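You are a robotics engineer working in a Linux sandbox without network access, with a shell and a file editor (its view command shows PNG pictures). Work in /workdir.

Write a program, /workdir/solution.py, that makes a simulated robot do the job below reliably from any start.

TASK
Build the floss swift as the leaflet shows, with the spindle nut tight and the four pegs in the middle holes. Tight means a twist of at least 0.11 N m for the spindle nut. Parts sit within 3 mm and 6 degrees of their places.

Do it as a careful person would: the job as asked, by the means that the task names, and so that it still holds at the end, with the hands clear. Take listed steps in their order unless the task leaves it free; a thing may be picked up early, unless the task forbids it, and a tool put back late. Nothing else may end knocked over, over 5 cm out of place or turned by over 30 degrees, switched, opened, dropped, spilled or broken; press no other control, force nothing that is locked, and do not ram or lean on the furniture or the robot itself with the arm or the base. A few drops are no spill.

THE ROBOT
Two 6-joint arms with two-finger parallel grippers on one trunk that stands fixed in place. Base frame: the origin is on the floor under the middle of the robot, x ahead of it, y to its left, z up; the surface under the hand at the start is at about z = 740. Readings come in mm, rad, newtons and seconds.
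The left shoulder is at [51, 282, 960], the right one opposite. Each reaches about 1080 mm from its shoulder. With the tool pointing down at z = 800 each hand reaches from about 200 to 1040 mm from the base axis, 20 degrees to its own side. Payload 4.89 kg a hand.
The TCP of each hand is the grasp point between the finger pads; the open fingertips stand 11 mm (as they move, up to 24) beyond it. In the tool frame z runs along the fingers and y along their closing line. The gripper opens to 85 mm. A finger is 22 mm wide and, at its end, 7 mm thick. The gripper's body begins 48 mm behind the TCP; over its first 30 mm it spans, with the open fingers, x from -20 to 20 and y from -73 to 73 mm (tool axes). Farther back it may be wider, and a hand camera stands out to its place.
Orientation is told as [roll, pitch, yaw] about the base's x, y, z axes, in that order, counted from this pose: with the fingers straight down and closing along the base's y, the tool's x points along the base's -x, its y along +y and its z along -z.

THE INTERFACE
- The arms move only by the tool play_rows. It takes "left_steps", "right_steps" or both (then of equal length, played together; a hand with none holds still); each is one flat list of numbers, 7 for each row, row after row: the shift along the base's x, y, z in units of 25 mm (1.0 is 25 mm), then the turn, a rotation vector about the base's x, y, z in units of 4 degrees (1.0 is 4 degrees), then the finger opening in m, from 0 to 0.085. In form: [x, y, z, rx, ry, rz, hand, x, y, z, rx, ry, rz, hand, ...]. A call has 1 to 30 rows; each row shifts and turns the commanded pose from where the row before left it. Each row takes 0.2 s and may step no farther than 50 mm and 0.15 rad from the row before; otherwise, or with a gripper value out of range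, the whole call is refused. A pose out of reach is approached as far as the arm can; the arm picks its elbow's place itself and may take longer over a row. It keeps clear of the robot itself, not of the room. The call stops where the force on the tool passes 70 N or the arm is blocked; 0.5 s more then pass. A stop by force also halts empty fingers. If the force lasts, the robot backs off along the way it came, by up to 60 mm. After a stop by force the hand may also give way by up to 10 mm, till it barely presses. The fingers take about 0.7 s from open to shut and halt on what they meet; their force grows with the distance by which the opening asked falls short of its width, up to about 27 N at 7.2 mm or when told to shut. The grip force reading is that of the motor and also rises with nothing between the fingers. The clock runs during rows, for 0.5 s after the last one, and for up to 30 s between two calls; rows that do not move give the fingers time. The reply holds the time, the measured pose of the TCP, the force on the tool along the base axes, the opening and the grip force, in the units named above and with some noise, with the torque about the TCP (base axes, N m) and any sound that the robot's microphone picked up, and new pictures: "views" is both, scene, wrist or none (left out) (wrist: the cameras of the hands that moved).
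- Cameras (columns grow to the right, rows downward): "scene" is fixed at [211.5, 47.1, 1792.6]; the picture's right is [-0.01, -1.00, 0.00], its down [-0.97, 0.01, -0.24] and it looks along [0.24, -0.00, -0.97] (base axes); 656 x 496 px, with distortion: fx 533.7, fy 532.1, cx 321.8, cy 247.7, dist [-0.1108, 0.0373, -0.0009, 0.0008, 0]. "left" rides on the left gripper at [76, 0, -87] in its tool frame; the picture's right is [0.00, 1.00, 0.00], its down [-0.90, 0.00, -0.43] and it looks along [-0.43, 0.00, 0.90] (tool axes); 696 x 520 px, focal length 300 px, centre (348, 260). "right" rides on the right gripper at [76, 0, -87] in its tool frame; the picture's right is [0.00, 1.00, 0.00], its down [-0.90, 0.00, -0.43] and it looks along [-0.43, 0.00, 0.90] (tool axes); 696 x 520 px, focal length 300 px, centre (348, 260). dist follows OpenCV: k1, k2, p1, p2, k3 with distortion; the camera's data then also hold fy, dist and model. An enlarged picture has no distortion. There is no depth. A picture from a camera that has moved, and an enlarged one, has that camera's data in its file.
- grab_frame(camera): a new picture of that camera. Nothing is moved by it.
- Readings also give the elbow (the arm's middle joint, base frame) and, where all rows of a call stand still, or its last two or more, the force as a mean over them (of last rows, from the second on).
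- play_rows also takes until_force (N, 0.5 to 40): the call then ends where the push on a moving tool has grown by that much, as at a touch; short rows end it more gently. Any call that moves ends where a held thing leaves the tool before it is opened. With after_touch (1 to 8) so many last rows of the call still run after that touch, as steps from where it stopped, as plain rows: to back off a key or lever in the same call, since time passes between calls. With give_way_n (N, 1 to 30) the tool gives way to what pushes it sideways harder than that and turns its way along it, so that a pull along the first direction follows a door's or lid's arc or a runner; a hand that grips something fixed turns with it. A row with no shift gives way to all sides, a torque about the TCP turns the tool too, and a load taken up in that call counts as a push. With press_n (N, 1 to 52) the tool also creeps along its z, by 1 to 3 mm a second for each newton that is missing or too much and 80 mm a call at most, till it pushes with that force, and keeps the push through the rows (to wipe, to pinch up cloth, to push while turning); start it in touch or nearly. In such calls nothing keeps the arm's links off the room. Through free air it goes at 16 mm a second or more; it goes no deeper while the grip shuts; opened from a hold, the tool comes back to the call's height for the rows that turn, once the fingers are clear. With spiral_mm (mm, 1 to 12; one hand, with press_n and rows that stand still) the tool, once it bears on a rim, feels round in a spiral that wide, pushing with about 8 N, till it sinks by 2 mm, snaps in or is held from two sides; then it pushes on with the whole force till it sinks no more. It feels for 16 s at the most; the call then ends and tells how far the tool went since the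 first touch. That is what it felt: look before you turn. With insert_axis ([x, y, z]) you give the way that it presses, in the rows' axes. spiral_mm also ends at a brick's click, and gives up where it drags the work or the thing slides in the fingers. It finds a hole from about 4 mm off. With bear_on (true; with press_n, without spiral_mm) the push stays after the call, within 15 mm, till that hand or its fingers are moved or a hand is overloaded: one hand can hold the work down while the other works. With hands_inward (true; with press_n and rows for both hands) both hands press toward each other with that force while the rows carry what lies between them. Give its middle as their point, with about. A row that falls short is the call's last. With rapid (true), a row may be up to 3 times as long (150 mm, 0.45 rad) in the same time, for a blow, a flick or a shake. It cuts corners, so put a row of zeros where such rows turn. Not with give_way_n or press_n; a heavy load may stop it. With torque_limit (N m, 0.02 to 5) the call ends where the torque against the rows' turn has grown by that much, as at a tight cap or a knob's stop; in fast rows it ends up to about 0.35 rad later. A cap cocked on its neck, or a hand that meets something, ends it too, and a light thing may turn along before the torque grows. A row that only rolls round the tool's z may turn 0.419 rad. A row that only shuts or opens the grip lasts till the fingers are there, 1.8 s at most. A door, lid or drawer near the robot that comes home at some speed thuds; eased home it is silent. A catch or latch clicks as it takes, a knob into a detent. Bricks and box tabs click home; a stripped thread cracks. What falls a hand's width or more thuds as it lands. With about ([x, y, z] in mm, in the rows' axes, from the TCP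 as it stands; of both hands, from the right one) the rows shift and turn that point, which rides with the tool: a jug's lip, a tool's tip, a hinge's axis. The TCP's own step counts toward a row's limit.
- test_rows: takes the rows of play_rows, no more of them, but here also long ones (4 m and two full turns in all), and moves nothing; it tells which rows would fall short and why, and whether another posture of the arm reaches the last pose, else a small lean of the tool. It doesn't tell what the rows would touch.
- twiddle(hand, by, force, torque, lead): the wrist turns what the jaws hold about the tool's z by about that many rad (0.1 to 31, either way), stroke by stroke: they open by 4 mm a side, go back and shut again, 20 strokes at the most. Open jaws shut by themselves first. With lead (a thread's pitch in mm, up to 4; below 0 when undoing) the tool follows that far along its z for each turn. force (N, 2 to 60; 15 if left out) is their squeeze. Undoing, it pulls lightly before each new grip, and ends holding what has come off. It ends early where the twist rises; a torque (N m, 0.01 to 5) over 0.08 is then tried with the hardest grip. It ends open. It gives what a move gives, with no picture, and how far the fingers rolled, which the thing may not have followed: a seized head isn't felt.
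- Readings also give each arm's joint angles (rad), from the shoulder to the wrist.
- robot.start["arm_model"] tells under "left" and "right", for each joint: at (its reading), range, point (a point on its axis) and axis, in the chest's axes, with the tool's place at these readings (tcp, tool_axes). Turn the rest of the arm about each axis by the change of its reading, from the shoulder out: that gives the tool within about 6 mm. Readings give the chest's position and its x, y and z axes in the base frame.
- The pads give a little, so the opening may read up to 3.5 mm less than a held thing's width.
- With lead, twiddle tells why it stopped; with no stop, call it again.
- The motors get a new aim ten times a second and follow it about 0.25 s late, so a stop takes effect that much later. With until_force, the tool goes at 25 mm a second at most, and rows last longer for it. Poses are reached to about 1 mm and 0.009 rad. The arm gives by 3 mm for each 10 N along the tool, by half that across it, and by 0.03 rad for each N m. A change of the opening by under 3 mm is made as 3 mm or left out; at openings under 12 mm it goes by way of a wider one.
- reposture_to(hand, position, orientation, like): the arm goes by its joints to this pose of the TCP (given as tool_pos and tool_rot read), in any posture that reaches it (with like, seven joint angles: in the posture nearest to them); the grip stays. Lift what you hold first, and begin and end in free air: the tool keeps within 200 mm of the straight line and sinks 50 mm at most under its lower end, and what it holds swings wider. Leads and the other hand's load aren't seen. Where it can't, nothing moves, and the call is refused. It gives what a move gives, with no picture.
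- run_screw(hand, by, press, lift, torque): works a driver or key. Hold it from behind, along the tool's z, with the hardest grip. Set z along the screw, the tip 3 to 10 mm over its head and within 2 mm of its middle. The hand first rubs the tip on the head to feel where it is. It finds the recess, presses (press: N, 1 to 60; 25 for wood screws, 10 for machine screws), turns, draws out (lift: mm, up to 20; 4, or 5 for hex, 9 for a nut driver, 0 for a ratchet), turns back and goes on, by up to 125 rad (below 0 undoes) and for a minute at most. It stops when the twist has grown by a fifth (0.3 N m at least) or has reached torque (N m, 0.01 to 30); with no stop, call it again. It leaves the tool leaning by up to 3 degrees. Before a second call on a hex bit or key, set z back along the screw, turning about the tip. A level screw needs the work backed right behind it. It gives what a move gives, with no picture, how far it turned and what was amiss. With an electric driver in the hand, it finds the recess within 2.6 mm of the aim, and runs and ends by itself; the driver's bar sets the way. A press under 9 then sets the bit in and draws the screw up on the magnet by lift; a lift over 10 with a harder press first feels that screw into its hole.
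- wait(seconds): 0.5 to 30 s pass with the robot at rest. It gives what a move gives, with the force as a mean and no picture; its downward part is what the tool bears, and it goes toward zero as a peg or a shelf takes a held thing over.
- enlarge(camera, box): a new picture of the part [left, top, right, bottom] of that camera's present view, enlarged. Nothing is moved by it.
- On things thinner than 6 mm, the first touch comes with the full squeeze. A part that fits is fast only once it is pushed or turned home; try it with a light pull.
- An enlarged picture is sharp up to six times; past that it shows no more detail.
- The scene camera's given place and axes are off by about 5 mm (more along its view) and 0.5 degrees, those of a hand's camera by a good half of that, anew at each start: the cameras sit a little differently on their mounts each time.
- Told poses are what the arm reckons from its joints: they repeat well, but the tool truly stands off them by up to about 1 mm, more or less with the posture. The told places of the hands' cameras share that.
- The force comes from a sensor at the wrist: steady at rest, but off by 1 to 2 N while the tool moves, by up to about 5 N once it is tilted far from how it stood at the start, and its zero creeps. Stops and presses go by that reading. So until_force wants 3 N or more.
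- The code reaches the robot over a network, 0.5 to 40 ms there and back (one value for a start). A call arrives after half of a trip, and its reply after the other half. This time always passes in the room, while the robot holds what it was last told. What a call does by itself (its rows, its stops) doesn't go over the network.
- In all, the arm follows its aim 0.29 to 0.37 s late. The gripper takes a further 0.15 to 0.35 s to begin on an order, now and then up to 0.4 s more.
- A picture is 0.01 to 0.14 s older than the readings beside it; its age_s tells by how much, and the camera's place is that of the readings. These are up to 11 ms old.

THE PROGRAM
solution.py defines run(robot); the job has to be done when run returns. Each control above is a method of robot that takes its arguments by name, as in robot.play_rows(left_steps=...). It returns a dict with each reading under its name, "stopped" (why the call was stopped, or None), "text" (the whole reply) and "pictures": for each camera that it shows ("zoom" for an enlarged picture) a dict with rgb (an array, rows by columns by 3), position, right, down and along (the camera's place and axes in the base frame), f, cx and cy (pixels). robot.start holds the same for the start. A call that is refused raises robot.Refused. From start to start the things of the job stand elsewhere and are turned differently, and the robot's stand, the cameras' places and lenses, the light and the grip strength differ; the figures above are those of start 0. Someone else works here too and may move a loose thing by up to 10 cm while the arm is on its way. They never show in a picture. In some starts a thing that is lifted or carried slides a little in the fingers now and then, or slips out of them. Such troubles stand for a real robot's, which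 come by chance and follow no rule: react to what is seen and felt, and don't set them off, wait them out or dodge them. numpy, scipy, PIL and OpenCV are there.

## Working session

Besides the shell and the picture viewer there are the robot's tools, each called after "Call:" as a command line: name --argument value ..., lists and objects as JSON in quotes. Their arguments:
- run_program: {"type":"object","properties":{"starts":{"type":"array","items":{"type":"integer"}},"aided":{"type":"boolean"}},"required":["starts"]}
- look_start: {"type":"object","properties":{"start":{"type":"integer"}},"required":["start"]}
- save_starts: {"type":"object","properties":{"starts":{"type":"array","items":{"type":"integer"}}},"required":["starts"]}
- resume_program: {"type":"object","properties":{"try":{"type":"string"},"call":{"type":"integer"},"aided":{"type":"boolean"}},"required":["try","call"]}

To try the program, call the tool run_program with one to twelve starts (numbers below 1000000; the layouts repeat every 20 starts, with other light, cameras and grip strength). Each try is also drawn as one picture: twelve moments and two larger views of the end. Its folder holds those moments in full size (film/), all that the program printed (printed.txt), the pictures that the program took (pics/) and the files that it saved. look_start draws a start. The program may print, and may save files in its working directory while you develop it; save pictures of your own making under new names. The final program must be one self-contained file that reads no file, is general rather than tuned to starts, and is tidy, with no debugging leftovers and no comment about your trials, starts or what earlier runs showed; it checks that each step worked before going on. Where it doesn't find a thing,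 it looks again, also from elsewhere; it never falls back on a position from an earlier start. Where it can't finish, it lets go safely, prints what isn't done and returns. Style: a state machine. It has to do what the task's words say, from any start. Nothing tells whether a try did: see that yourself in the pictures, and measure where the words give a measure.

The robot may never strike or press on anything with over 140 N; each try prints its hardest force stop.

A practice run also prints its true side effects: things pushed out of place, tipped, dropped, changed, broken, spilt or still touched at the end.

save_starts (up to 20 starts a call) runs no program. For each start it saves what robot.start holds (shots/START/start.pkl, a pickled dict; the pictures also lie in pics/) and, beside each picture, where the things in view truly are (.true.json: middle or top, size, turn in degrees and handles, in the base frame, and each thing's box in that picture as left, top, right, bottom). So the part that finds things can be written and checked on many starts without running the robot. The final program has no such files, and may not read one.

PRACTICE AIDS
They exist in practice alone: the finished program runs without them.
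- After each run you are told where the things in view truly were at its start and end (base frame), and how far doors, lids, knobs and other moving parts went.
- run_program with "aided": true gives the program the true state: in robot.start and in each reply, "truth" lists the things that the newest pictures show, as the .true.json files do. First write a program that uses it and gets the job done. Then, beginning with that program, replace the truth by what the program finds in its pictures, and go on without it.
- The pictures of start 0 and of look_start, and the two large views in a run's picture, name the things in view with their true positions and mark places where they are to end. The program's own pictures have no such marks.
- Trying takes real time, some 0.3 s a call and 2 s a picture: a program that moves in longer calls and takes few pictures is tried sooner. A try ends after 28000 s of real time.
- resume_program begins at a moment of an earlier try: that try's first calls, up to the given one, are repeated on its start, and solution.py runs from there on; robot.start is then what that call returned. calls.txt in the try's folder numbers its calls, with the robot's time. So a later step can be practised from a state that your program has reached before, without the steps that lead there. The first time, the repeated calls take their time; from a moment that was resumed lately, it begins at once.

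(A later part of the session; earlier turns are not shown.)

```bash
cd /workdir && sed -n 1130,1480p solution.py
```

```text
        self.hand = self.left                   # the one at work
        self.board = None
        self.room = self.area = TABLE           # what to keep clear of; where parts may lie
        self.built, self.loose, self.doubted = {}, [], []
        self.thing = None                       # the part that is to be taken next
        self.last_left = None                   # a part that was left somewhere, unconfirmed
        self.choice = None                      # the planned grasp or placing
        self.depth = 0.0                        # how far the load goes in
        self.run_down = 0.0                     # turns that the nut has been given
        self.shoves = 0                         # given to parts for the present step
        self.setbacks = Counter()

    def run(self):
        state = self.locate
        while state:
            try:
                state = state()
            except (Setback, self.robot.Refused, ValueError, cv2.error) as trouble:
                state = None if state == self.give_up else self.setback(trouble)

    def setback(self, reason):
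        name = self.step.name if self.step else 'last look'
        print(f'{name}: {reason}')
        self.setbacks[name] += 1
        return self.recover if self.setbacks[name] < PATIENCE else self.give_up

    # What is known

    @property
    def step(self):
        return next((step for step in STEPS if step.name not in self.built), None)

    @property
    def foot(self):
        return self.built[FOOT]

    @property
    def idle_hand(self):
        return self.left if self.hand is self.right else self.right

    @property
    def askew(self):
        """How far the arms are turned from standing over the feet."""
        return wrap(heading(self.built[LOWER].at) - heading(self.foot.at), np.pi)

    def nearer_hand(self, thing):
        return self.left if thing.place[1] > self.foot.place[1] + 20 else self.right

    def things(self, *without):
        return [thing for thing in (self.board, *self.built.values(), *self.loose)
                if thing and thing not in without]

    def carried(self):
        return [hand.held for hand in (self.left, self.right) if hand.load]

    def obstacles(self, *without):
        return solids_of(self.things(*without)) + self.room

    def seat(self, step):
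        return levelled(self.built[step.base].at @ step.seat)

    def is_right_way_up(self, step, at):
        return step.shape in TWO_SIDED or at[2, 2] * self.seat(step)[2, 2] > 0

    def is_seated(self, step, at):
        seat = self.seat(step)
        off, turn = at[:3, 3] - seat[:3, 3], turn_between(seat, at)
        is_square = lean(at) < 8 * DEGREE and (step.shape.is_round or abs(wrap(turn[2], np.pi)) < 8 * DEGREE)
        return (is_square and self.is_right_way_up(step, at)
                and norm(off[:2]) < 4 and abs(off[2]) < {PEG: 6, HUB: 4, NUT: 4}.get(step.shape, 3))

    def unseen(self):
        """The shapes of the parts that are still needed and not known to be anywhere."""
        wanted = Counter(step.shape for step in STEPS if step.name not in self.built)
        wanted.subtract(thing.shape for thing in self.loose + self.carried())
        return list(wanted.elements())

    def candidates(self):
        """The loose things that would do for the next step, the handiest first."""
        step, seat = self.step, self.seat(self.step)
        things = [thing for thing in self.loose if thing.shape is step.shape]
        if step.shape is ARM and ARM in self.unseen():
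            things = [thing for thing in things if self.is_right_way_up(step, thing.at)]
        return sorted(things, key=lambda thing: norm(thing.place - seat[:3, 3])
                      + 500 * norm(thing.at[:3, 2] - seat[:3, 2]) * (thing.shape in (ARM, PEG)))

    # Keeping that up to date

    def fit(self, thing, views, starts, reach, slack, enough=SURE):
        """Fits a thing anew near the starts, or raises a setback."""
        others = solids_of(self.things(thing) + self.carried())
        fit = match(views, thing.shape, starts, reach, slack, others, axes=thing.at[:3, :3])
        if fit.merit < enough:
            raise Setback(f'the {thing.shape.name} is not where it was expected')
        return fit.at

    def shift(self, name, at):
        """Notes a built part's new pose. The others go along, but arms and feet turn each on their own."""
        before = self.built[name].at
        spins = {other: part.shape in (ARM, PEG) for other, part in self.built.items()}
        for other, part in self.built.items():
            part.at = (at @ inverse(before) @ part.at if spins[other] == spins[name]
                       else nudged(part.at, (at - before)[:3, 3] * (1, 1, 0)))

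    def refit_arm(self, name, views, span=12):
        """Fits an arm, which turns freely on the spindle and is tipped by whatever lies on its end."""
        arm, tilts = self.built[name], (0,) if UPPER in self.built else (0, -4, 4, -8, 8)
        flat = raised(levelled(arm.at), self.foot.place[2] + ARM_SEAT - arm.place[2])
        starts = [nudged(flat, turn=yaw * DEGREE * Z) @ pose(abs(tilt) / 4 * Z, tilt * DEGREE * Y)
                  for tilt in tilts for yaw in range(-span, span + 1, 2)]
        self.shift(name, self.fit(arm, views, starts, 7.0, (3, 3, 0.5, 0.5, 0.5, 3)))

    def refit_swift(self, views, span=18):
        """Fits the feet and the spindle; once arms hide much of them, these tell where the middle is."""
        reach, slack, enough = 8.0, LYING_FLAT, SURE
        if LOWER in self.built:
            self.refit_arm(LOWER, views, span if UPPER in self.built else 2 * span)
            self.foot.at[:2, 3] = self.built[LOWER].place[:2]
            reach, slack, enough = 0.0, (0.4, 0.4, *LYING_FLAT[2:]), 0.3
        feet = [self.built[name] for name in (FOOT, CROSS) if name in self.built]
        shape, span = (FEET, span) if CROSS in self.built else (SPINDLE_FOOT, 2 * span)
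        starts = [nudged(self.foot.at, turn=yaw * DEGREE * Z) for yaw in range(-span, span + 1, 2)]
        fit = match(views, shape, starts, reach, slack, solids_of(self.things(*feet) + self.carried()))
        if fit.merit < enough:
            raise Setback('the feet are not where they were expected')
        self.shift(FOOT, fit.at)

    def refit_load(self, view):
        """Sees how the load lies in the fingers now; gives whether it was made out."""
        hand = self.hand
        held, pads = hand.held, carry(hand.tool, 12 * Z)
        for pitches in ((0, -5, 5, -11, 11), (-16, 16, -22, 22, -30, 30, -40, 40)):
            starts = [nudged(held.at, drop * Z, pitch * DEGREE * hand.tool[:3, 1], pads)
                      for drop in (0, -4, -8, 4, 8) for pitch in pitches]
            fit = match([view], held.shape, starts, 7.0, (3, 1, 3, 1, 5, 1), Solids(), 5, hand.tool[:3, :3])
            if fit.merit > sure_of(held.shape):
                hand.load.at = inverse(hand.tool) @ fit.at
                return True
        return False

    def confirm(self, step, views):
        """Counts a step as done if its part is seen in its place, else as not done; gives which."""
        self.built.pop(step.name, None)
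        part = Thing(step.shape, self.seat(step))
        try:
            at = self.fit(part, views, [raised(part.at, rise) for rise in (0, 4, 8)], 3.0, (1, 1, 3, 2, 2, 3))
        except Setback:
            return False
        if self.is_seated(step, at):
            self.adopt(step, at)
        return step.name in self.built

    def adopt(self, step, at):
        """Counts a step as done, with its part seen in the given pose."""
        seat = self.seat(step)
        turn = wrap(heading(at) - heading(seat), np.pi) if step.name == LOWER else 0
        self.built[step.name] = Thing(step.shape, nudged(seat, turn=turn * Z))

    def update_swift(self, views):
        """Finds the swift again, even where it has been pushed away, and sees which pegs are in it."""
        try:
            self.refit_swift(views, 44)
        except Setback:
            name = LOWER if LOWER in self.built else FOOT
            top, shifts = self.built[name], range(-100, 101, 40)
            span = 44 if (UPPER if name == LOWER else CROSS) in self.built else 88
            starts = [nudged(top.at, (x, y, 0), yaw * DEGREE * Z) for x in shifts for y in shifts
                      for yaw in range(-span, span + 1, 4)]
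            fit = match(views, top.shape, starts, 21.0, LYING_FLAT, solids_of(self.carried()), 4)
            if fit.merit < SURE or fit.seen < 150:
                raise
            self.shift(name, fit.at)
            self.refit_swift(views, 44)
        for step in PEG_STEPS if TOP in self.built else ():
            self.confirm(step, views)

    # Ways

    def travel(self, hand, goal):
        hand.move(*route(hand, goal, self.obstacles()))

    def post(self, hand, ahead, aside, height):
        """A pose on a hand's own side of the board's middle."""
        middle = carry(self.board.at, 195 * Y) * (1, 1, 0)
        return attitude(middle + (ahead, hand.side * aside, TABLE_TOP + height), 0)

    def park(self, hand):
        self.travel(hand, self.post(hand, -80, 430, 300))

    def use(self, hand):
        """Makes a hand the working one and gets the other out of its way."""
        self.hand = hand
        if abs(self.idle_hand.aim[1, 3] - self.foot.place[1]) < 330:
            self.park(self.idle_hand)

    def withdraw(self, hand, height=TABLE_TOP + 155):
        """Straight up, until the fingertips or the load are over everything."""
        lowest = carry(hand.aim, body_points(hand))[:, 2].min()
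        hand.move(raised(hand.aim, max(0, height - lowest)), pace=CARRYING)

    def take_hold(self, choice):
        """Comes down on a thing and shuts the fingers on it."""
        hand = self.hand
        hand.grip = choice.opening
        hand.reckon()
        self.travel(hand, raised(choice.tool, 26))
        if hand.feel(choice.tool) > 3:
            raise Setback('the fingers met something on the way down')
        hand.shut_on(choice.width)

    def wind(self, angle, sink, spin, **limits):
        """Turns the hand about the spindle while it sinks; gives False if a limit ended that."""
        hand, count = self.hand, int(abs(angle) / spin) + 1
        return hand.play([nudged(hand.aim, -sink * share * Z, angle * share * Z, self.foot.place)
                          for share in np.arange(1, count + 1) / count], **limits)

    # States: finding things

    def locate(self):
        """Calibrates the cameras and finds the board by its rack of pegs."""
        unsure = hands = [self.left, self.right]
        for ahead in (500, 650, 380):
            for hand in hands:
                above = attitude((ahead, 20 + 200 * hand.side, TABLE_TOP + 360), 0)
                hand.move(raised(hand.aim, max(0, above[2, 3] - hand.aim[2, 3])), above)
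            unsure = [hand for hand in unsure if not hand.calibrate()]
            views = [hand.look() for hand in hands]
            areas = (tube(130, (0, 2000), *place[:2]) for view in views[::-1]
                     for place, _, score in spots(view, PEG, [], TABLE, 1) if score > 0.6)
            board = next((board for area in areas for board in search(views, [BOARD], [], area)), None)
            if board and not unsure:
                self.board = Thing(BOARD, refine(views, BOARD, board.at, LYING_FLAT, Solids(), 3.0).at)
                back = self.board.solids.skin(1000.0)[:, 0].max()
                leaflet = box((0, 200), (-1000, 1000), (70, 340)).at(pose((back + 18, 0, TABLE_TOP), 36 * DEGREE * Y))
                self.room = TABLE + leaflet
                self.area = box((0, back + 70), self.board.place[1] + np.array([-700, 900]), (0, 2000))
                return self.survey
        raise Setback('the board is not to be seen')

    def survey(self):
        """Looks over the table, from further places until the part for the next step is seen."""
        remembered, hands = solids_of(self.loose), (self.hand, self.idle_hand)
        if not self.hand.load:
            self.loose = [self.last_left] if self.last_left else []
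        is_fresh = False
        for lookout in LOOKOUTS:
            for hand in hands:
                hand.grip = hand.grip if hand.load else WIDE_OPEN
                hand.move(*route(hand, self.post(hand, *lookout), self.obstacles() + remembered))
            views = [hand.look() for hand in hands]
            try:
                if FOOT not in self.built:
                    self.built.update((FOOT, foot) for foot in search(views, [SPINDLE_FOOT], self.things(), self.area))
                elif not is_fresh:
                    self.update_swift(views)
            except Setback:
                continue
            is_fresh = FOOT in self.built
            if is_fresh:
                self.loose += search(views, self.unseen(), self.things() + self.carried() + self.doubted, self.area)
                if self.hand.load or not self.step or self.candidates():
                    return self.choose
        self.doubted = []
        raise Setback('the part is nowhere to be seen' if is_fresh else 'the spindle is nowhere to be seen')

    def choose(self):
        """Decides what comes next."""
        if self.hand.load:
            self.use(self.hand)
            return self.align
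        if self.step in (PEG_STEPS[0], None) and abs(self.askew) > (2 if self.step else 4) * DEGREE:
            return self.true_up
        if not self.step:
            return self.finish
        candidates, self.last_left = self.candidates(), None
        if not candidates:
            return self.survey
        self.thing = candidates[self.shoves % len(candidates) if self.step.shape.is_round else 0]
        self.use(self.nearer_hand(self.thing))
        return self.approach

    # States: taking a part

    def approach(self):
        """Measures the part from two places, the second right over it, and plans the grasp."""
        hand, thing, step = self.hand, self.thing, self.step
        hand.grip = min(thing.shape.width + 22, WIDE_OPEN)
        yaw = 0 if thing.shape.is_round else wrap(heading(thing.at), np.pi)
        goal = attitude(thing.place + 40 * level(yaw) - 45 * hand.side * level(yaw + np.pi / 2)
                        + (thing.shape.height / 2 + 50) * Z, yaw)
        while not is_clear(hand, [goal], self.obstacles(), 20):
            goal = raised(goal, 10)
        views = []
        for _ in range(4):
            self.travel(hand, goal)
            views[1:] = [hand.look(thing.points)]
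            self.measure(thing, views)
            off = thing.place - self.seat(step)[:3, 3]
            if thing.shape is NUT and norm(off[:2]) < 4 and self.is_right_way_up(step, thing.at):
                self.loose.remove(thing)
                self.run_down = THREAD - np.clip(off[2] - 0.8, 0, THREAD)
                return self.screw
            if self.is_seated(step, thing.at):
                self.loose.remove(thing)
                self.adopt(step, thing.at)
                return self.choose
            self.choice = self.plan_grasp(hand)
            if not self.choice:
                return self.change_hands if hand is self.nearer_hand(thing) else self.shove
            goal, hand.grip = raised(self.choice.tool, 38), self.choice.opening
            is_over = norm(goal[:3, 3] - hand.aim[:3, 3]) < 15 and norm(turn_between(goal, hand.aim)) < 0.3
            if is_over and len(views) == 2:
                break
        return self.pick

    def plan_grasp(self, hand):
        thing = self.thing
        holds = round_holds(thing) if thing.shape.is_round else bar_holds(thing, (36, 52, 70))
        return best_choice(hand, grasps(holds), self.obstacles(thing), thing.solids)

    def change_hands(self):
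        """Leaves the part to the other hand, if that can get at it."""
        self.park(self.hand)
        if not self.plan_grasp(self.idle_hand):
            return self.shove
        self.hand = self.idle_hand
        return self.approach

    def measure(self, thing, views):
        """Fits a loose thing, whichever way it lies, and the bars close by it."""
        starts = [raised(thing.at, rise) for rise in (0, -3, 3, -7, 7)]
        if thing.shape in (HUB, NUT, WASHER):
            starts += resting(views[0].eye, thing.place, thing.shape, postures(thing.shape, False)[0],
                              self.obstacles(thing))
        elif not thing.shape.is_round:
            starts += [start @ OVER for start in starts]
        try:
            thing.at = self.fit(thing, views, starts, 10.0, LYING_ANYHOW, sure_of(thing.shape))
        except Setback:
            views[:] = [self.hand.look()]
            found = search(views, [thing.shape], self.things(thing), tube(120, (0, 2000), *thing.place[:2]))
            if not found:
                self.doubted += [thing] * thing.shape.is_round
                raise
            thing.at = found[0].at
        for other in self.loose:
            if other is not thing and not other.shape.is_round and other.solids.clearance(thing.points) < 28:
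                other.at = self.fit(other, views, [other.at], 5.0, (3, 3, 1, 0.5, 0.5, 2))

    def pick(self):
        """Grips the part and lifts it."""
```

```bash
cd /workdir && sed -n 1480,1805p solution.py
```

```text
        """Grips the part and lifts it."""
        hand, thing = self.hand, self.thing
        self.take_hold(self.choice)
        self.loose.remove(thing)
        hand.take_on(thing)
        hand.move(raised(hand.aim, 25), pace=8.0)
        if hand.opening < self.choice.width - 4:
            raise Setback(f'the {thing.shape.name} slipped out of the fingers')
        return self.align

    def shove(self):
        """Drags a part that is hemmed in to where there is more room, with the fingertips on its top."""
        hand, thing, obstacles = self.hand, self.thing, self.obstacles(self.thing)
        way = way_out(thing, obstacles, self.board.solids.skin(1000.0)[:, 0].min())
        top = thing.place * (1, 1, 0) + (thing.points[:, 2].max() + fingertip(0) + 1) * Z
        touches = [Choice(abs(yaw) / 2, attitude(top, yaw), 0, 0) for yaw in YAWS]
        passed = sum((obstacles.at(pose(-share * way)) for share in (0.25, 0.5, 0.75, 1)), obstacles)
        choice = best_choice(hand, touches, passed)
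        if not choice:
            self.doubted.append(thing)
            raise Setback(f'there is no room for the fingers at the {thing.shape.name}')
        hand.set_fingers(0)
        self.travel(hand, raised(choice.tool, 8))
        hand.feel(raised(choice.tool, -12))
        hand.move(raised(hand.aim, -2.5))
        hand.play(hand.path(hand.aim, nudged(hand.aim, way), 4.0), until_force=15.0)
        hand.move(raised(hand.aim, 20))
        self.shoves += 1
        return self.setback(f'the {thing.shape.name} had to be moved to make room for the fingers')

    def set_down(self):
        """Puts the load on a free spot of the board, to be taken anew."""
        hand, obstacles = self.hand, self.obstacles()
        places = [carry(self.board.at, (x, 195 + hand.side * y, -8)) for x in range(-100, 61, 40)
                  for y in range(90, 331, 40)]
        high, low = (obstacles.only(obstacles.tops() > TABLE_TOP + height) for height in (45, 12))
        places.sort(key=lambda place: -high.clearance(place[None], 160) - 2 * low.clearance(place[None], 50))
        choice = best_choice(hand, layings(hand, places[self.setbacks[self.step.name] % 8:][:6], obstacles), obstacles)
        if not choice:
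            raise Setback(f'there is no place to put the {hand.load.shape.name} down')
        self.travel(hand, raised(choice.tool, 25))
        hand.feel(choice.tool, 3.0)
        part = hand.held
        hand.let_go(choice.opening)
        self.loose.append(part)
        self.withdraw(hand)
        return self.setback(f'the {part.shape.name} sat badly in the fingers and was put down')

    def hand_over(self):
        """Turns a bar over: the other hand takes it, in the air, from the side that is to be on top."""
        hands = giver, taker = self.hand, self.idle_hand
        width = giver.load.shape.width
        self.refit_load(giver.look(giver.held.points))
        goals = meeting(giver, self.top_side())
        taker.grip = width + 30
        for hand, goal in zip(hands, goals):
            self.travel(hand, goal @ pose(-70 * Z))
        try:
            giver.move(goals[0])
            if not taker.play(taker.path(taker.aim, goals[1], 5.0), until_force=8.0):
                raise Setback('the other hand met something on its way to the part')
            taker.shut_on(width)
            taker.take_on(giver.held)
            self.hand = taker
            giver.let_go(giver.opening + 30)
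        finally:
            for hand, goal in zip(hands, goals):
                hand.move(goal @ pose(-70 * Z), pace=CARRYING)
            self.park(self.idle_hand)
        self.travel(taker, self.post(taker, 0, 150, 230))
        return self.align

    # States: fitting a part

    def top_side(self):
        """The load's pose in the tool frame, turned so that its z is the side that is to be on top."""
        return self.hand.load.at @ (pose() if self.seat(self.step)[2, 2] > 0 else OVER)

    def plan_placing(self):
        """Chooses how the load goes to its seat; gives whether there is a way."""
        hand, step = self.hand, self.step
        seat, radial = self.seat(step), None
        if step.shape is PEG:
            if solids_of(self.loose).clearance(carry(seat, PEG.points)) < 0:
                return False
            radial, depth = unit((seat[:3, 3] - self.foot.place) * (1, 1, 0)), PEG_STEM
        else:
            depth = self.foot.place[2] + TIP - seat[2, 3] + step.shape.height / 2
        for short in {NUT: [THREAD - 0.5], PEG: [0.3]}.get(step.shape, [0.7, 1.7, 3.0]):
            choices = placings(hand, raised(seat, short), hand.opening, radial)
            self.choice, self.depth = best_choice(hand, choices, self.obstacles()), depth - short
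            if self.choice:
                return True
        return False

    def entry(self):
        """The hole or the spindle's tip that the next part goes onto."""
        if self.step.shape is PEG:
            return carry(self.seat(self.step), -25.5 * Z)
        return carry(self.foot.at, TIP * Z)

    def align(self):
        """Carries the load close to its seat, measures the two in one picture and lines them up."""
        hand, step = self.hand, self.step
        if step.shape in BARS and self.top_side()[2, 2] > -0.5:
            return self.hand_over
        if not self.plan_placing():
            return self.set_down
        marks = self.entry() + ring(5.0, 0)[:, :3]
        self.travel(hand, viewpoint(hand, raised(self.choice.tool, self.depth + 12), marks, self.obstacles()))
        held = hand.held
        core = held.points[norm((held.points - held.place)[:, :2], axis=1) < 45]
        views = [hand.look(np.r_[core, self.entry() + ring(22.0, 0)[:, :3]]), hand.look()]
        if not self.refit_load(views[0]):
            return self.set_down
        if step.base == FOOT:
            self.refit_swift(views)
        else:
            self.refit_arm(step.base, views)
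        if not self.plan_placing():
            return self.set_down
        hand.reckon()
        over = raised(self.choice.tool, self.depth + 4)
        hand.move(raised(over, max(4, hand.aim[2, 3] - over[2, 3])), over, pace=12.0)
        hand.steady(over, self.entry() + 4 * Z)
        return self.insert_peg if step.shape is PEG else self.thread

    def thread(self):
        """Lowers the load over the spindle, trying a little to the sides where it catches."""
        hand, step, goal = self.hand, self.step, self.choice.tool
        self.last_left = Thing(step.shape, raised(self.seat(step), THREAD * (step.shape is NUT)))
        for count in range(1, 9):
            left = hand.feel(goal)
            if 1.8 < left < 7 and self.refit_load(hand.look(hand.held.points)):
                left = min(left, hand.held.place[2] - self.last_left.place[2] - 0.7)
            if left <= 1.8:
                return self.start_nut if step.shape is NUT else self.release
            aside = 0.5 * np.sqrt(count) * level(2.4 * count)
            hand.move(raised(hand.aim, 2), nudged(goal, aside + (hand.tool[2, 3] - goal[2, 3] + 2) * Z))
        self.last_left = None
        self.withdraw(hand)
        return self.set_down

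    def sight_peg(self):
        """Sees where the held peg's tip is from the mouth of its hole, and how far that is pushed down."""
        hand, arm, hole = self.hand, self.built[self.step.base], self.entry()
        views = [hand.look(np.r_[hand.held.points, hole + ring(30.0, 0)[:, :3]]), hand.look()]
        if not self.refit_load(views[0]):
            raise Setback('the peg is not to be seen in the fingers')
        down = unit(np.cross(Z, hole - arm.place))
        starts = [nudged(arm.at, turn=tilt * DEGREE * down) for tilt in (0, 2, 4, -2)]
        mouth = carry(self.fit(arm, views, starts, 2.0, (1, 1, 1, 1, 3, 2)) @ inverse(arm.at), hole)
        return carry(hand.held.at, PEG_TIP) - mouth, hole[2] - mouth[2]

    def insert_peg(self):
        """Lowers the peg bit by bit, and past the mouth of its hole only where it will not catch.

        One that catches on the inner side tips the arm, and the jolt can throw other pegs out.
        """
        hand = self.hand
        outward = unit((self.entry() - self.foot.place) * (1, 1, 0))
        window = np.array([outward / 0.15, np.cross(Z, outward) / 0.7])
        for _ in range(40):
            off, dip = self.sight_peg()
            depth, miss = -off[2], off * (1, 1, 0) - PEG_BIAS * outward
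            has_caught = dip > (0.6 if 1.5 < depth < 2.6 else 0.9)
            if depth < -1.5 and dip > 2:
                raise Setback('the arm does not lie level')
            if depth > PEG_STEM - 1.2 and not has_caught:
                return self.release
            if has_caught and depth > -1.5:
                hand.move(raised(hand.aim, dip + (depth + 2.5 if depth < 4 else 0.5)), pace=1.6)
                continue
            if depth < 1.7 and np.abs(window @ miss).max() > 1:
                over = nudged(hand.tool, (depth + 3) * Z - miss)
                tip = carry(over @ hand.load.at, PEG_TIP)
                hand.move(raised(hand.aim, max(depth + 3, 0)), pace=2.5)
                hand.steady(over, tip, window)
                depth = over[2, 3] - hand.tool[2, 3] - 3
            stage = next(stage for stage in PEG_STAGES if stage > depth + 0.7)
            hand.move(raised(hand.aim, depth - stage), pace=1.6)
        raise Setback('the peg does not go into its hole')

    def release(self):
        """Lets go of the part and sees that it sits in its place."""
        hand, step = self.hand, self.step
        hand.let_go(hand.opening + 13)
        points = Thing(step.shape, self.seat(step)).points
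        self.withdraw(hand, max(points[:, 2].max(), self.foot.place[2] + TIP) + 15)
        if not self.confirm(step, [hand.look(points)]):
            raise Setback(f'the {step.name} is not seated')
        self.doubted, self.last_left, self.shoves = [], None, 0
        return self.survey if self.step in (PEG_STEPS[0], None) else self.choose

    # States: the nut

    def start_nut(self):
        """Gives the nut its first part of a turn, as it is held."""
        hand = self.hand
        hand.load, self.run_down = None, 0.0
        hand.move(raised(hand.aim, -3))
        self.turn_nut(min(hand.roll(hand.aim) + ROLL_LIMIT, 2.0), 0.13)
        hand.move(raised(hand.aim, 3))
        return self.screw

    def regrip_nut(self):
        """Takes the nut anew, with the wrist wound back."""
        hand = self.hand
        nut = self.last_left = Thing(NUT, raised(self.seat(self.step), max(THREAD - self.run_down, 0)))
        hand.let_go(NUT.width + 13)
        grasp = attitude(nut.place + (fingertip(NUT.width) - 2.5) * Z, yaw_of(hand.aim))
        if hand.aim[2, 3] > grasp[2, 3] + 15:
            self.travel(hand, raised(grasp, 15))
        hand.move(grasp, pace=5.0)
        self.wind(ROLL_LIMIT - hand.roll(hand.aim), 0, 0.41)
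        hand.set_fingers(0)
        if abs(hand.opening - NUT.width) > 3:
            raise Setback('the nut is no longer on the spindle')

    def turn_nut(self, angle, spin, **limits):
        """Turns the gripped nut further down; gives False if a limit ended that."""
        hand = self.hand
        before = hand.roll(hand.tool)
        is_free = self.wind(-angle, angle / (2 * np.pi), spin, **limits)
        self.run_down += (before - hand.roll(hand.tool)) / (2 * np.pi)
        return is_free

    def screw(self):
        """Runs the nut down, stroke by stroke, until it is close to the spindle's shoulder."""
        hand, is_free = self.hand, True
        while is_free and self.run_down < THREAD - 0.25:
            self.regrip_nut()
            hand.move(raised(hand.aim, -BEARING))
            is_free = self.turn_nut(min(2 * np.pi * (THREAD - 0.15 - self.run_down), 2 * ROLL_LIMIT), 0.41,
                                    torque_limit=0.12)
            hand.move(raised(hand.aim, BEARING * is_free))
        return self.tighten

    def twist_nut(self):
        """Turns the nut on in small steps until it is tight or the pads slip; gives the twist reached."""
        hand = self.hand
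        self.regrip_nut()
        hand.rest()
        idle, twists, reached = hand.torque[2], [0], 0
        hand.move(raised(hand.aim, -BEARING))
        while reached < TIGHT and sum(twist > SNUG for twist in twists) < 8 and hand.roll(hand.aim) > -ROLL_LIMIT:
            self.turn_nut(0.07, 0.07)
            twists.append(hand.torque[2] - idle)
            reached = max(reached, np.mean(twists[-2:]))
        hand.move(raised(hand.aim, BEARING - 1))
        return reached

    def tighten(self):
        """Twists the nut tight; where weak pads keep slipping, a smaller margin has to do."""
        needs = list(TIGHT_ENOUGH)
        while needs and self.run_down < THREAD + 3:
            reached = self.twist_nut()
            if reached > SNUG and reached > needs.pop(0):
                return self.turn_back
        raise Setback('the nut does not come tight')

    def turn_back(self):
        """Undoes any turn that tightening gave the whole swift; just off the board, it follows the nut freely."""
        hand, before = self.hand, heading(self.foot.at)
        for _ in range(3):
            self.refit_swift([hand.look()], 30)
            turn = wrap(before - heading(self.foot.at))
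            if abs(turn) < 1.5 * DEGREE:
                break
            hand.move(raised(hand.aim, 3))
            self.wind(turn, 0, 0.03)
            hand.move(raised(hand.aim, -4))
        return self.release

    # States: finishing

    def true_up(self):
        """Turns the arms until they stand over the feet."""
        self.use(self.hand)
        hand, arms, turn = self.hand, [self.built[LOWER], self.built[UPPER]], -self.askew
        hand.grip = ARM.width + 22
        self.travel(hand, attitude(self.foot.place + (15, 55 * hand.side, 195), 0))
        self.refit_arm(LOWER, [hand.look()])
        holds = [hold for arm in arms for hold in bar_holds(arm, (105, 52))]
        choice = best_choice(hand, grasps(holds), self.obstacles(*arms), solids_of(arms))
        if not choice:
            self.hand = self.idle_hand
            raise Setback('there is no room for the fingers at the arms')
        self.take_hold(choice)
        self.wind(turn, 0, 0.03)
        hand.let_go(choice.opening)
        self.shift(LOWER, nudged(self.built[LOWER].at, turn=turn * Z))
        return self.setback('the arms had to be turned to stand over the feet')

    def finish(self):
        for hand in (self.left, self.right):
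            self.park(hand)
        print('The floss swift is built.')

    def get_free(self):
        """Opens the fingers unless they carry a load, and takes the hand up."""
        hand = self.hand
        hand.rest()
        if hand.grip == 0 and not (hand.load and hand.opening > 8):
            hand.let_go(hand.opening + 13)
        self.withdraw(hand)

    def recover(self):
        """Gets the working hand free, to look at everything again."""
        if not self.board:
            return self.locate
        self.get_free()
        return self.survey

    def give_up(self):
        """Tells what is left, puts down what is held and gets out of the way."""
        print('Not done:', ', '.join(step.name for step in STEPS if step.name not in self.built) or 'the last look')
        if self.board:
            self.get_free()
            if self.hand.load:
                self.set_down()
            self.park(self.hand)


def run(robot):
    Builder(robot).run()
```

```bash
cd /workdir && cmp solution.py dev/clean_055.py && echo unchanged; ls runs/056_start2019; sed -n 1,3p runs/056_start2019/calls.txt | cut -c1-300; for d in runs/055_* runs/056_*; do echo "$d: $(grep -c 'left the tool' $d/printed.txt) slips; $(tail -1 $d/printed.txt)"; done
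python - <<'E'
import numpy as np
# true end places copied from the replies of runs 055 and 056: nut xy, foot turn, arm turns, pegs xy
R={2000:((500,100),1,(91,0),[(402,100),(499,199),(501,3),(598,101)]),
2001:((503,49),-1,(90,0),[(405,50),(503,148),(502,-49),(600,50)]),
2002:((400,100),0,(91,1),[(301,98),(398,198),(498,101),(401,2)]),
2003:((551,0),0,(-90,0),[(453,0),(551,99),(649,1),(551,-98)]),
2004:((552,0),0,(91,1),[(454,-1),(551,98),(554,-97),(651,2)]),
2005:((600,100),-1,(90,0),[(503,100),(601,199),(600,2),(699,100)]),
2006:((551,-50),0,(91,2),[(452,-52),(548,48),(648,-47),(553,-148)]),
2007:((601,-49),0,(-90,0),[(503,-50),(601,48),(601,-148),(699,-50)]),
2008:((551,51),0,(-90,0),[(453,52),(552,149),(551,-47),(649,50)]),
2009:((451,50),-1,(-91,-1),[(353,52),(453,148),(449,-48),(549,48)]),
2010:((501,1),0,(90,0),[(403,0),(501,99),(502,-98),(600,1)]),
2011:((552,-2),1,(-89,1),[(454,-3),(550,97),(553,-99),(650,1)]),
2012:((452,150),0,(-90,0),[(353,150),(452,249),(451,52),(550,150)]),
2013:((401,50),1,(-89,1),[(303,49),(401,148),(402,-48),(500,51)]),
2014:((600,100),0,(91,0),[(502,100),(599,198),(601,2),(698,101)]),
2015:((399,151),0,(90,1),[(301,150),(398,249),(400,53),(497,152)]),
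2016:((600,50),-1,(90,-1),[(502,51),(601,148),(599,-48),(698,48)]),
2017:((701,49),0,(90,0),[(701,-49),(603,48),(701,147),(799,49)]),
2018:((451,150),-1,(-90,0),[(354,151),(452,248),(451,52),(550,149)]),
2019:((400,51),-1,(90,0),[(302,52),(401,149),(400,-47),(499,51)])}
w=lambda a:(a+45)%90-45
rad=[np.hypot(*(np.subtract(p,c))) for c,_,_,P in R.values() for p in P]
print('peg radius',min(rad),max(rad),'arm vs foot',max(abs(w(a-f)) for _,f,A,_ in R.values() for a in A))
E
```

```text
unchanged
calls.txt
film
film.png
pics
printed.txt
solution.py
1 2.3 s play_rows
2 4.9 s play_rows
3 5.0 s enlarge
runs/055_start2000: 0 slips; The floss swift is built.
runs/055_start2001: 0 slips; The floss swift is built.
runs/055_start2002: 0 slips; The floss swift is built.
runs/055_start2003: 0 slips; The floss swift is built.
runs/055_start2004: 0 slips; The floss swift is built.
runs/055_start2005: 0 slips; The floss swift is built.
runs/055_start2006: 1 slips; The floss swift is built.
runs/055_start2007: 0 slips; The floss swift is built.
runs/055_start2008: 1 slips; The floss swift is built.
runs/055_start2009: 0 slips; The floss swift is built.
runs/056_start2010: 0 slips; The floss swift is built.
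runs/056_start2011: 2 slips; The floss swift is built.
runs/056_start2012: 1 slips; The floss swift is built.
runs/056_start2013: 1 slips; The floss swift is built.
runs/056_start2014: 0 slips; The floss swift is built.
runs/056_start2015: 0 slips; The floss swift is built.
runs/056_start2016: 0 slips; The floss swift is built.
runs/056_start2017: 0 slips; The floss swift is built.
runs/056_start2018: 1 slips; The floss swift is built.
runs/056_start2019: 1 slips; The floss swift is built.
peg radius 97.0 99.02019995940222 arm vs foot 2
```

View /workdir/runs/056_start2019/film.png

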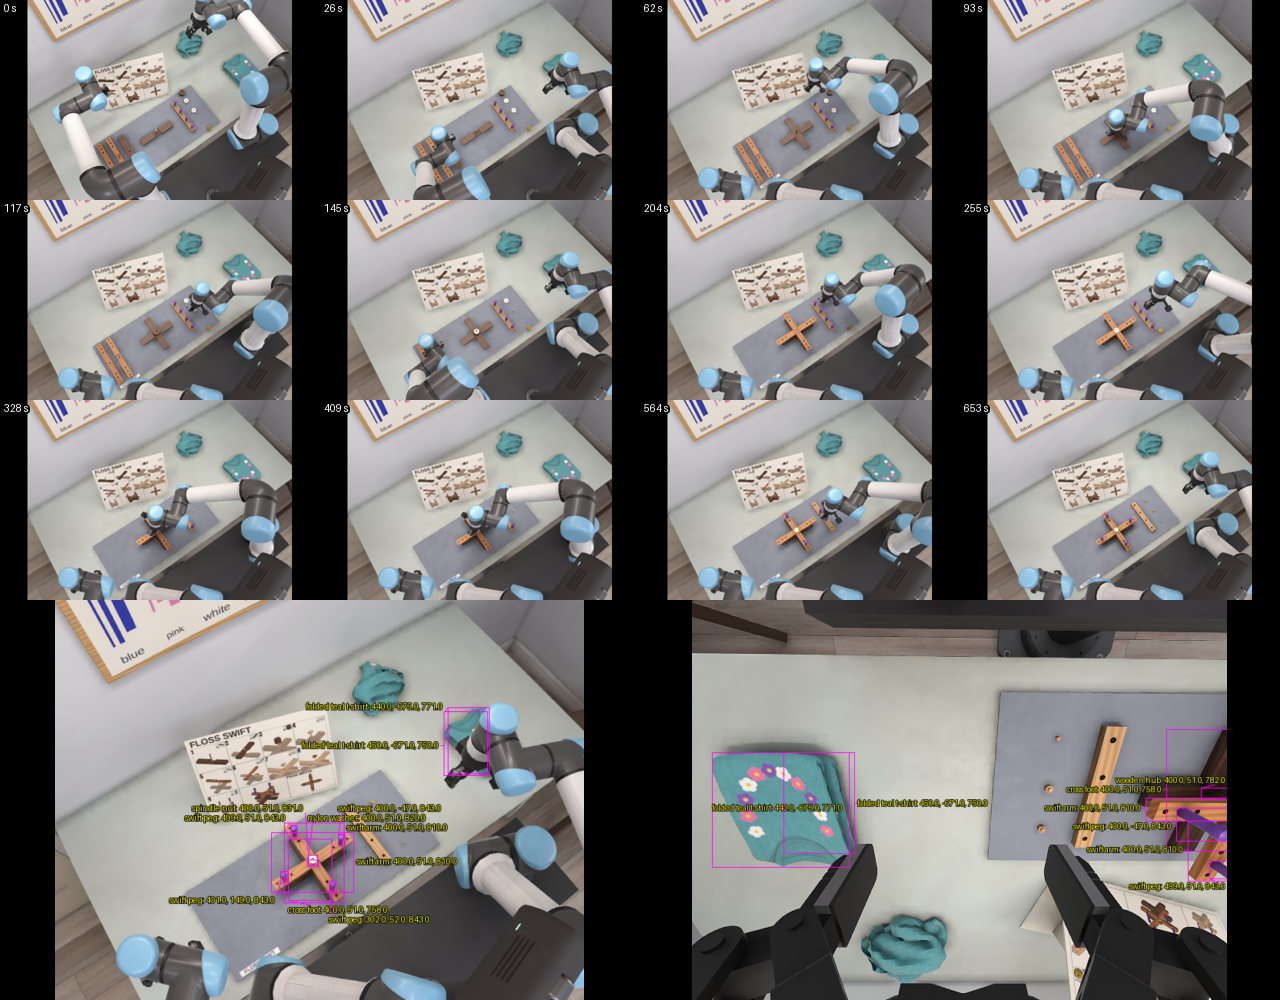

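View /workdir/runs/056_start2011/film.png

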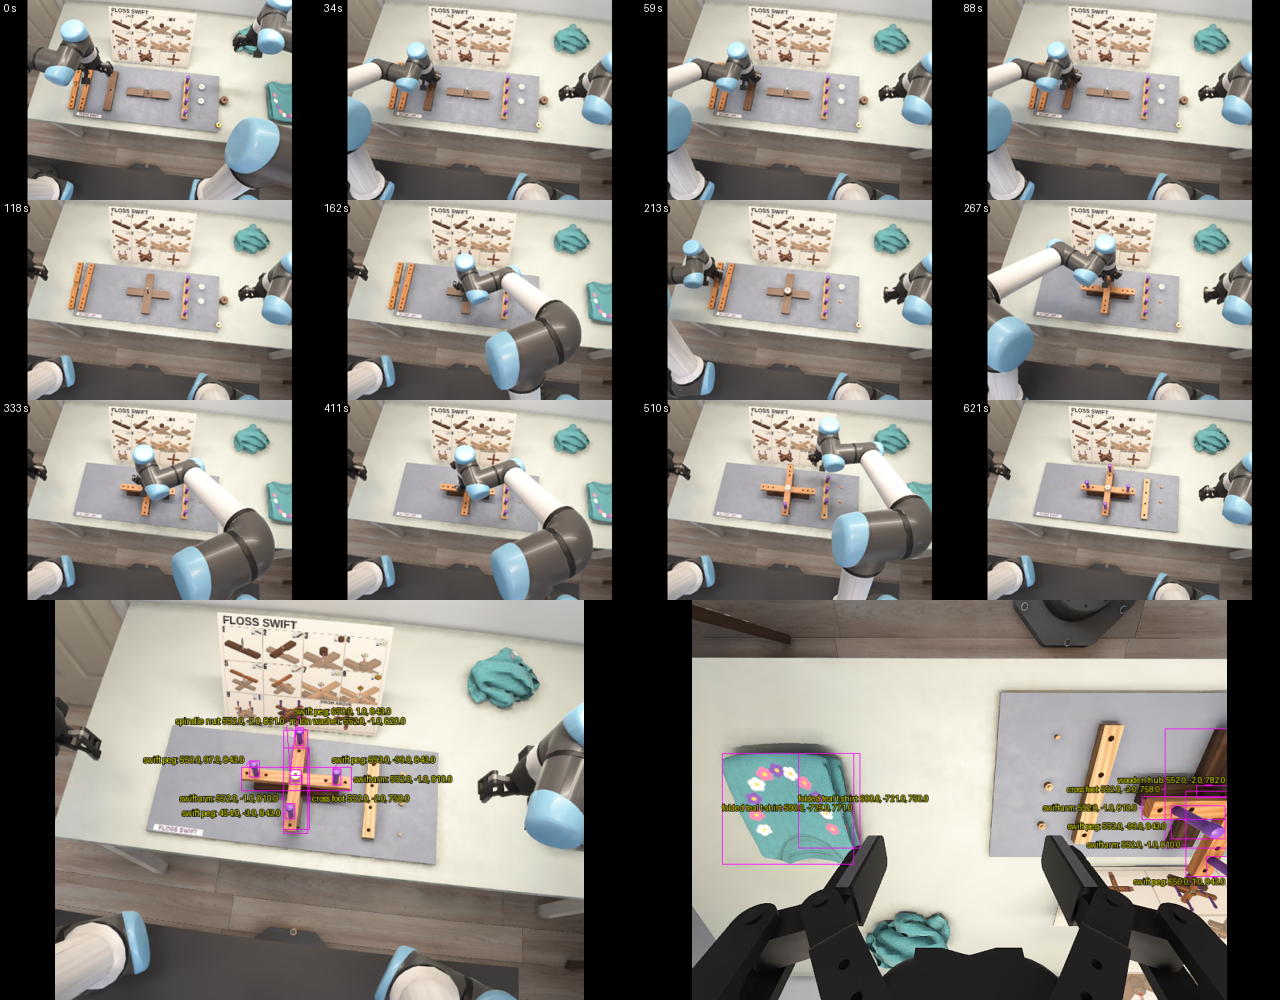

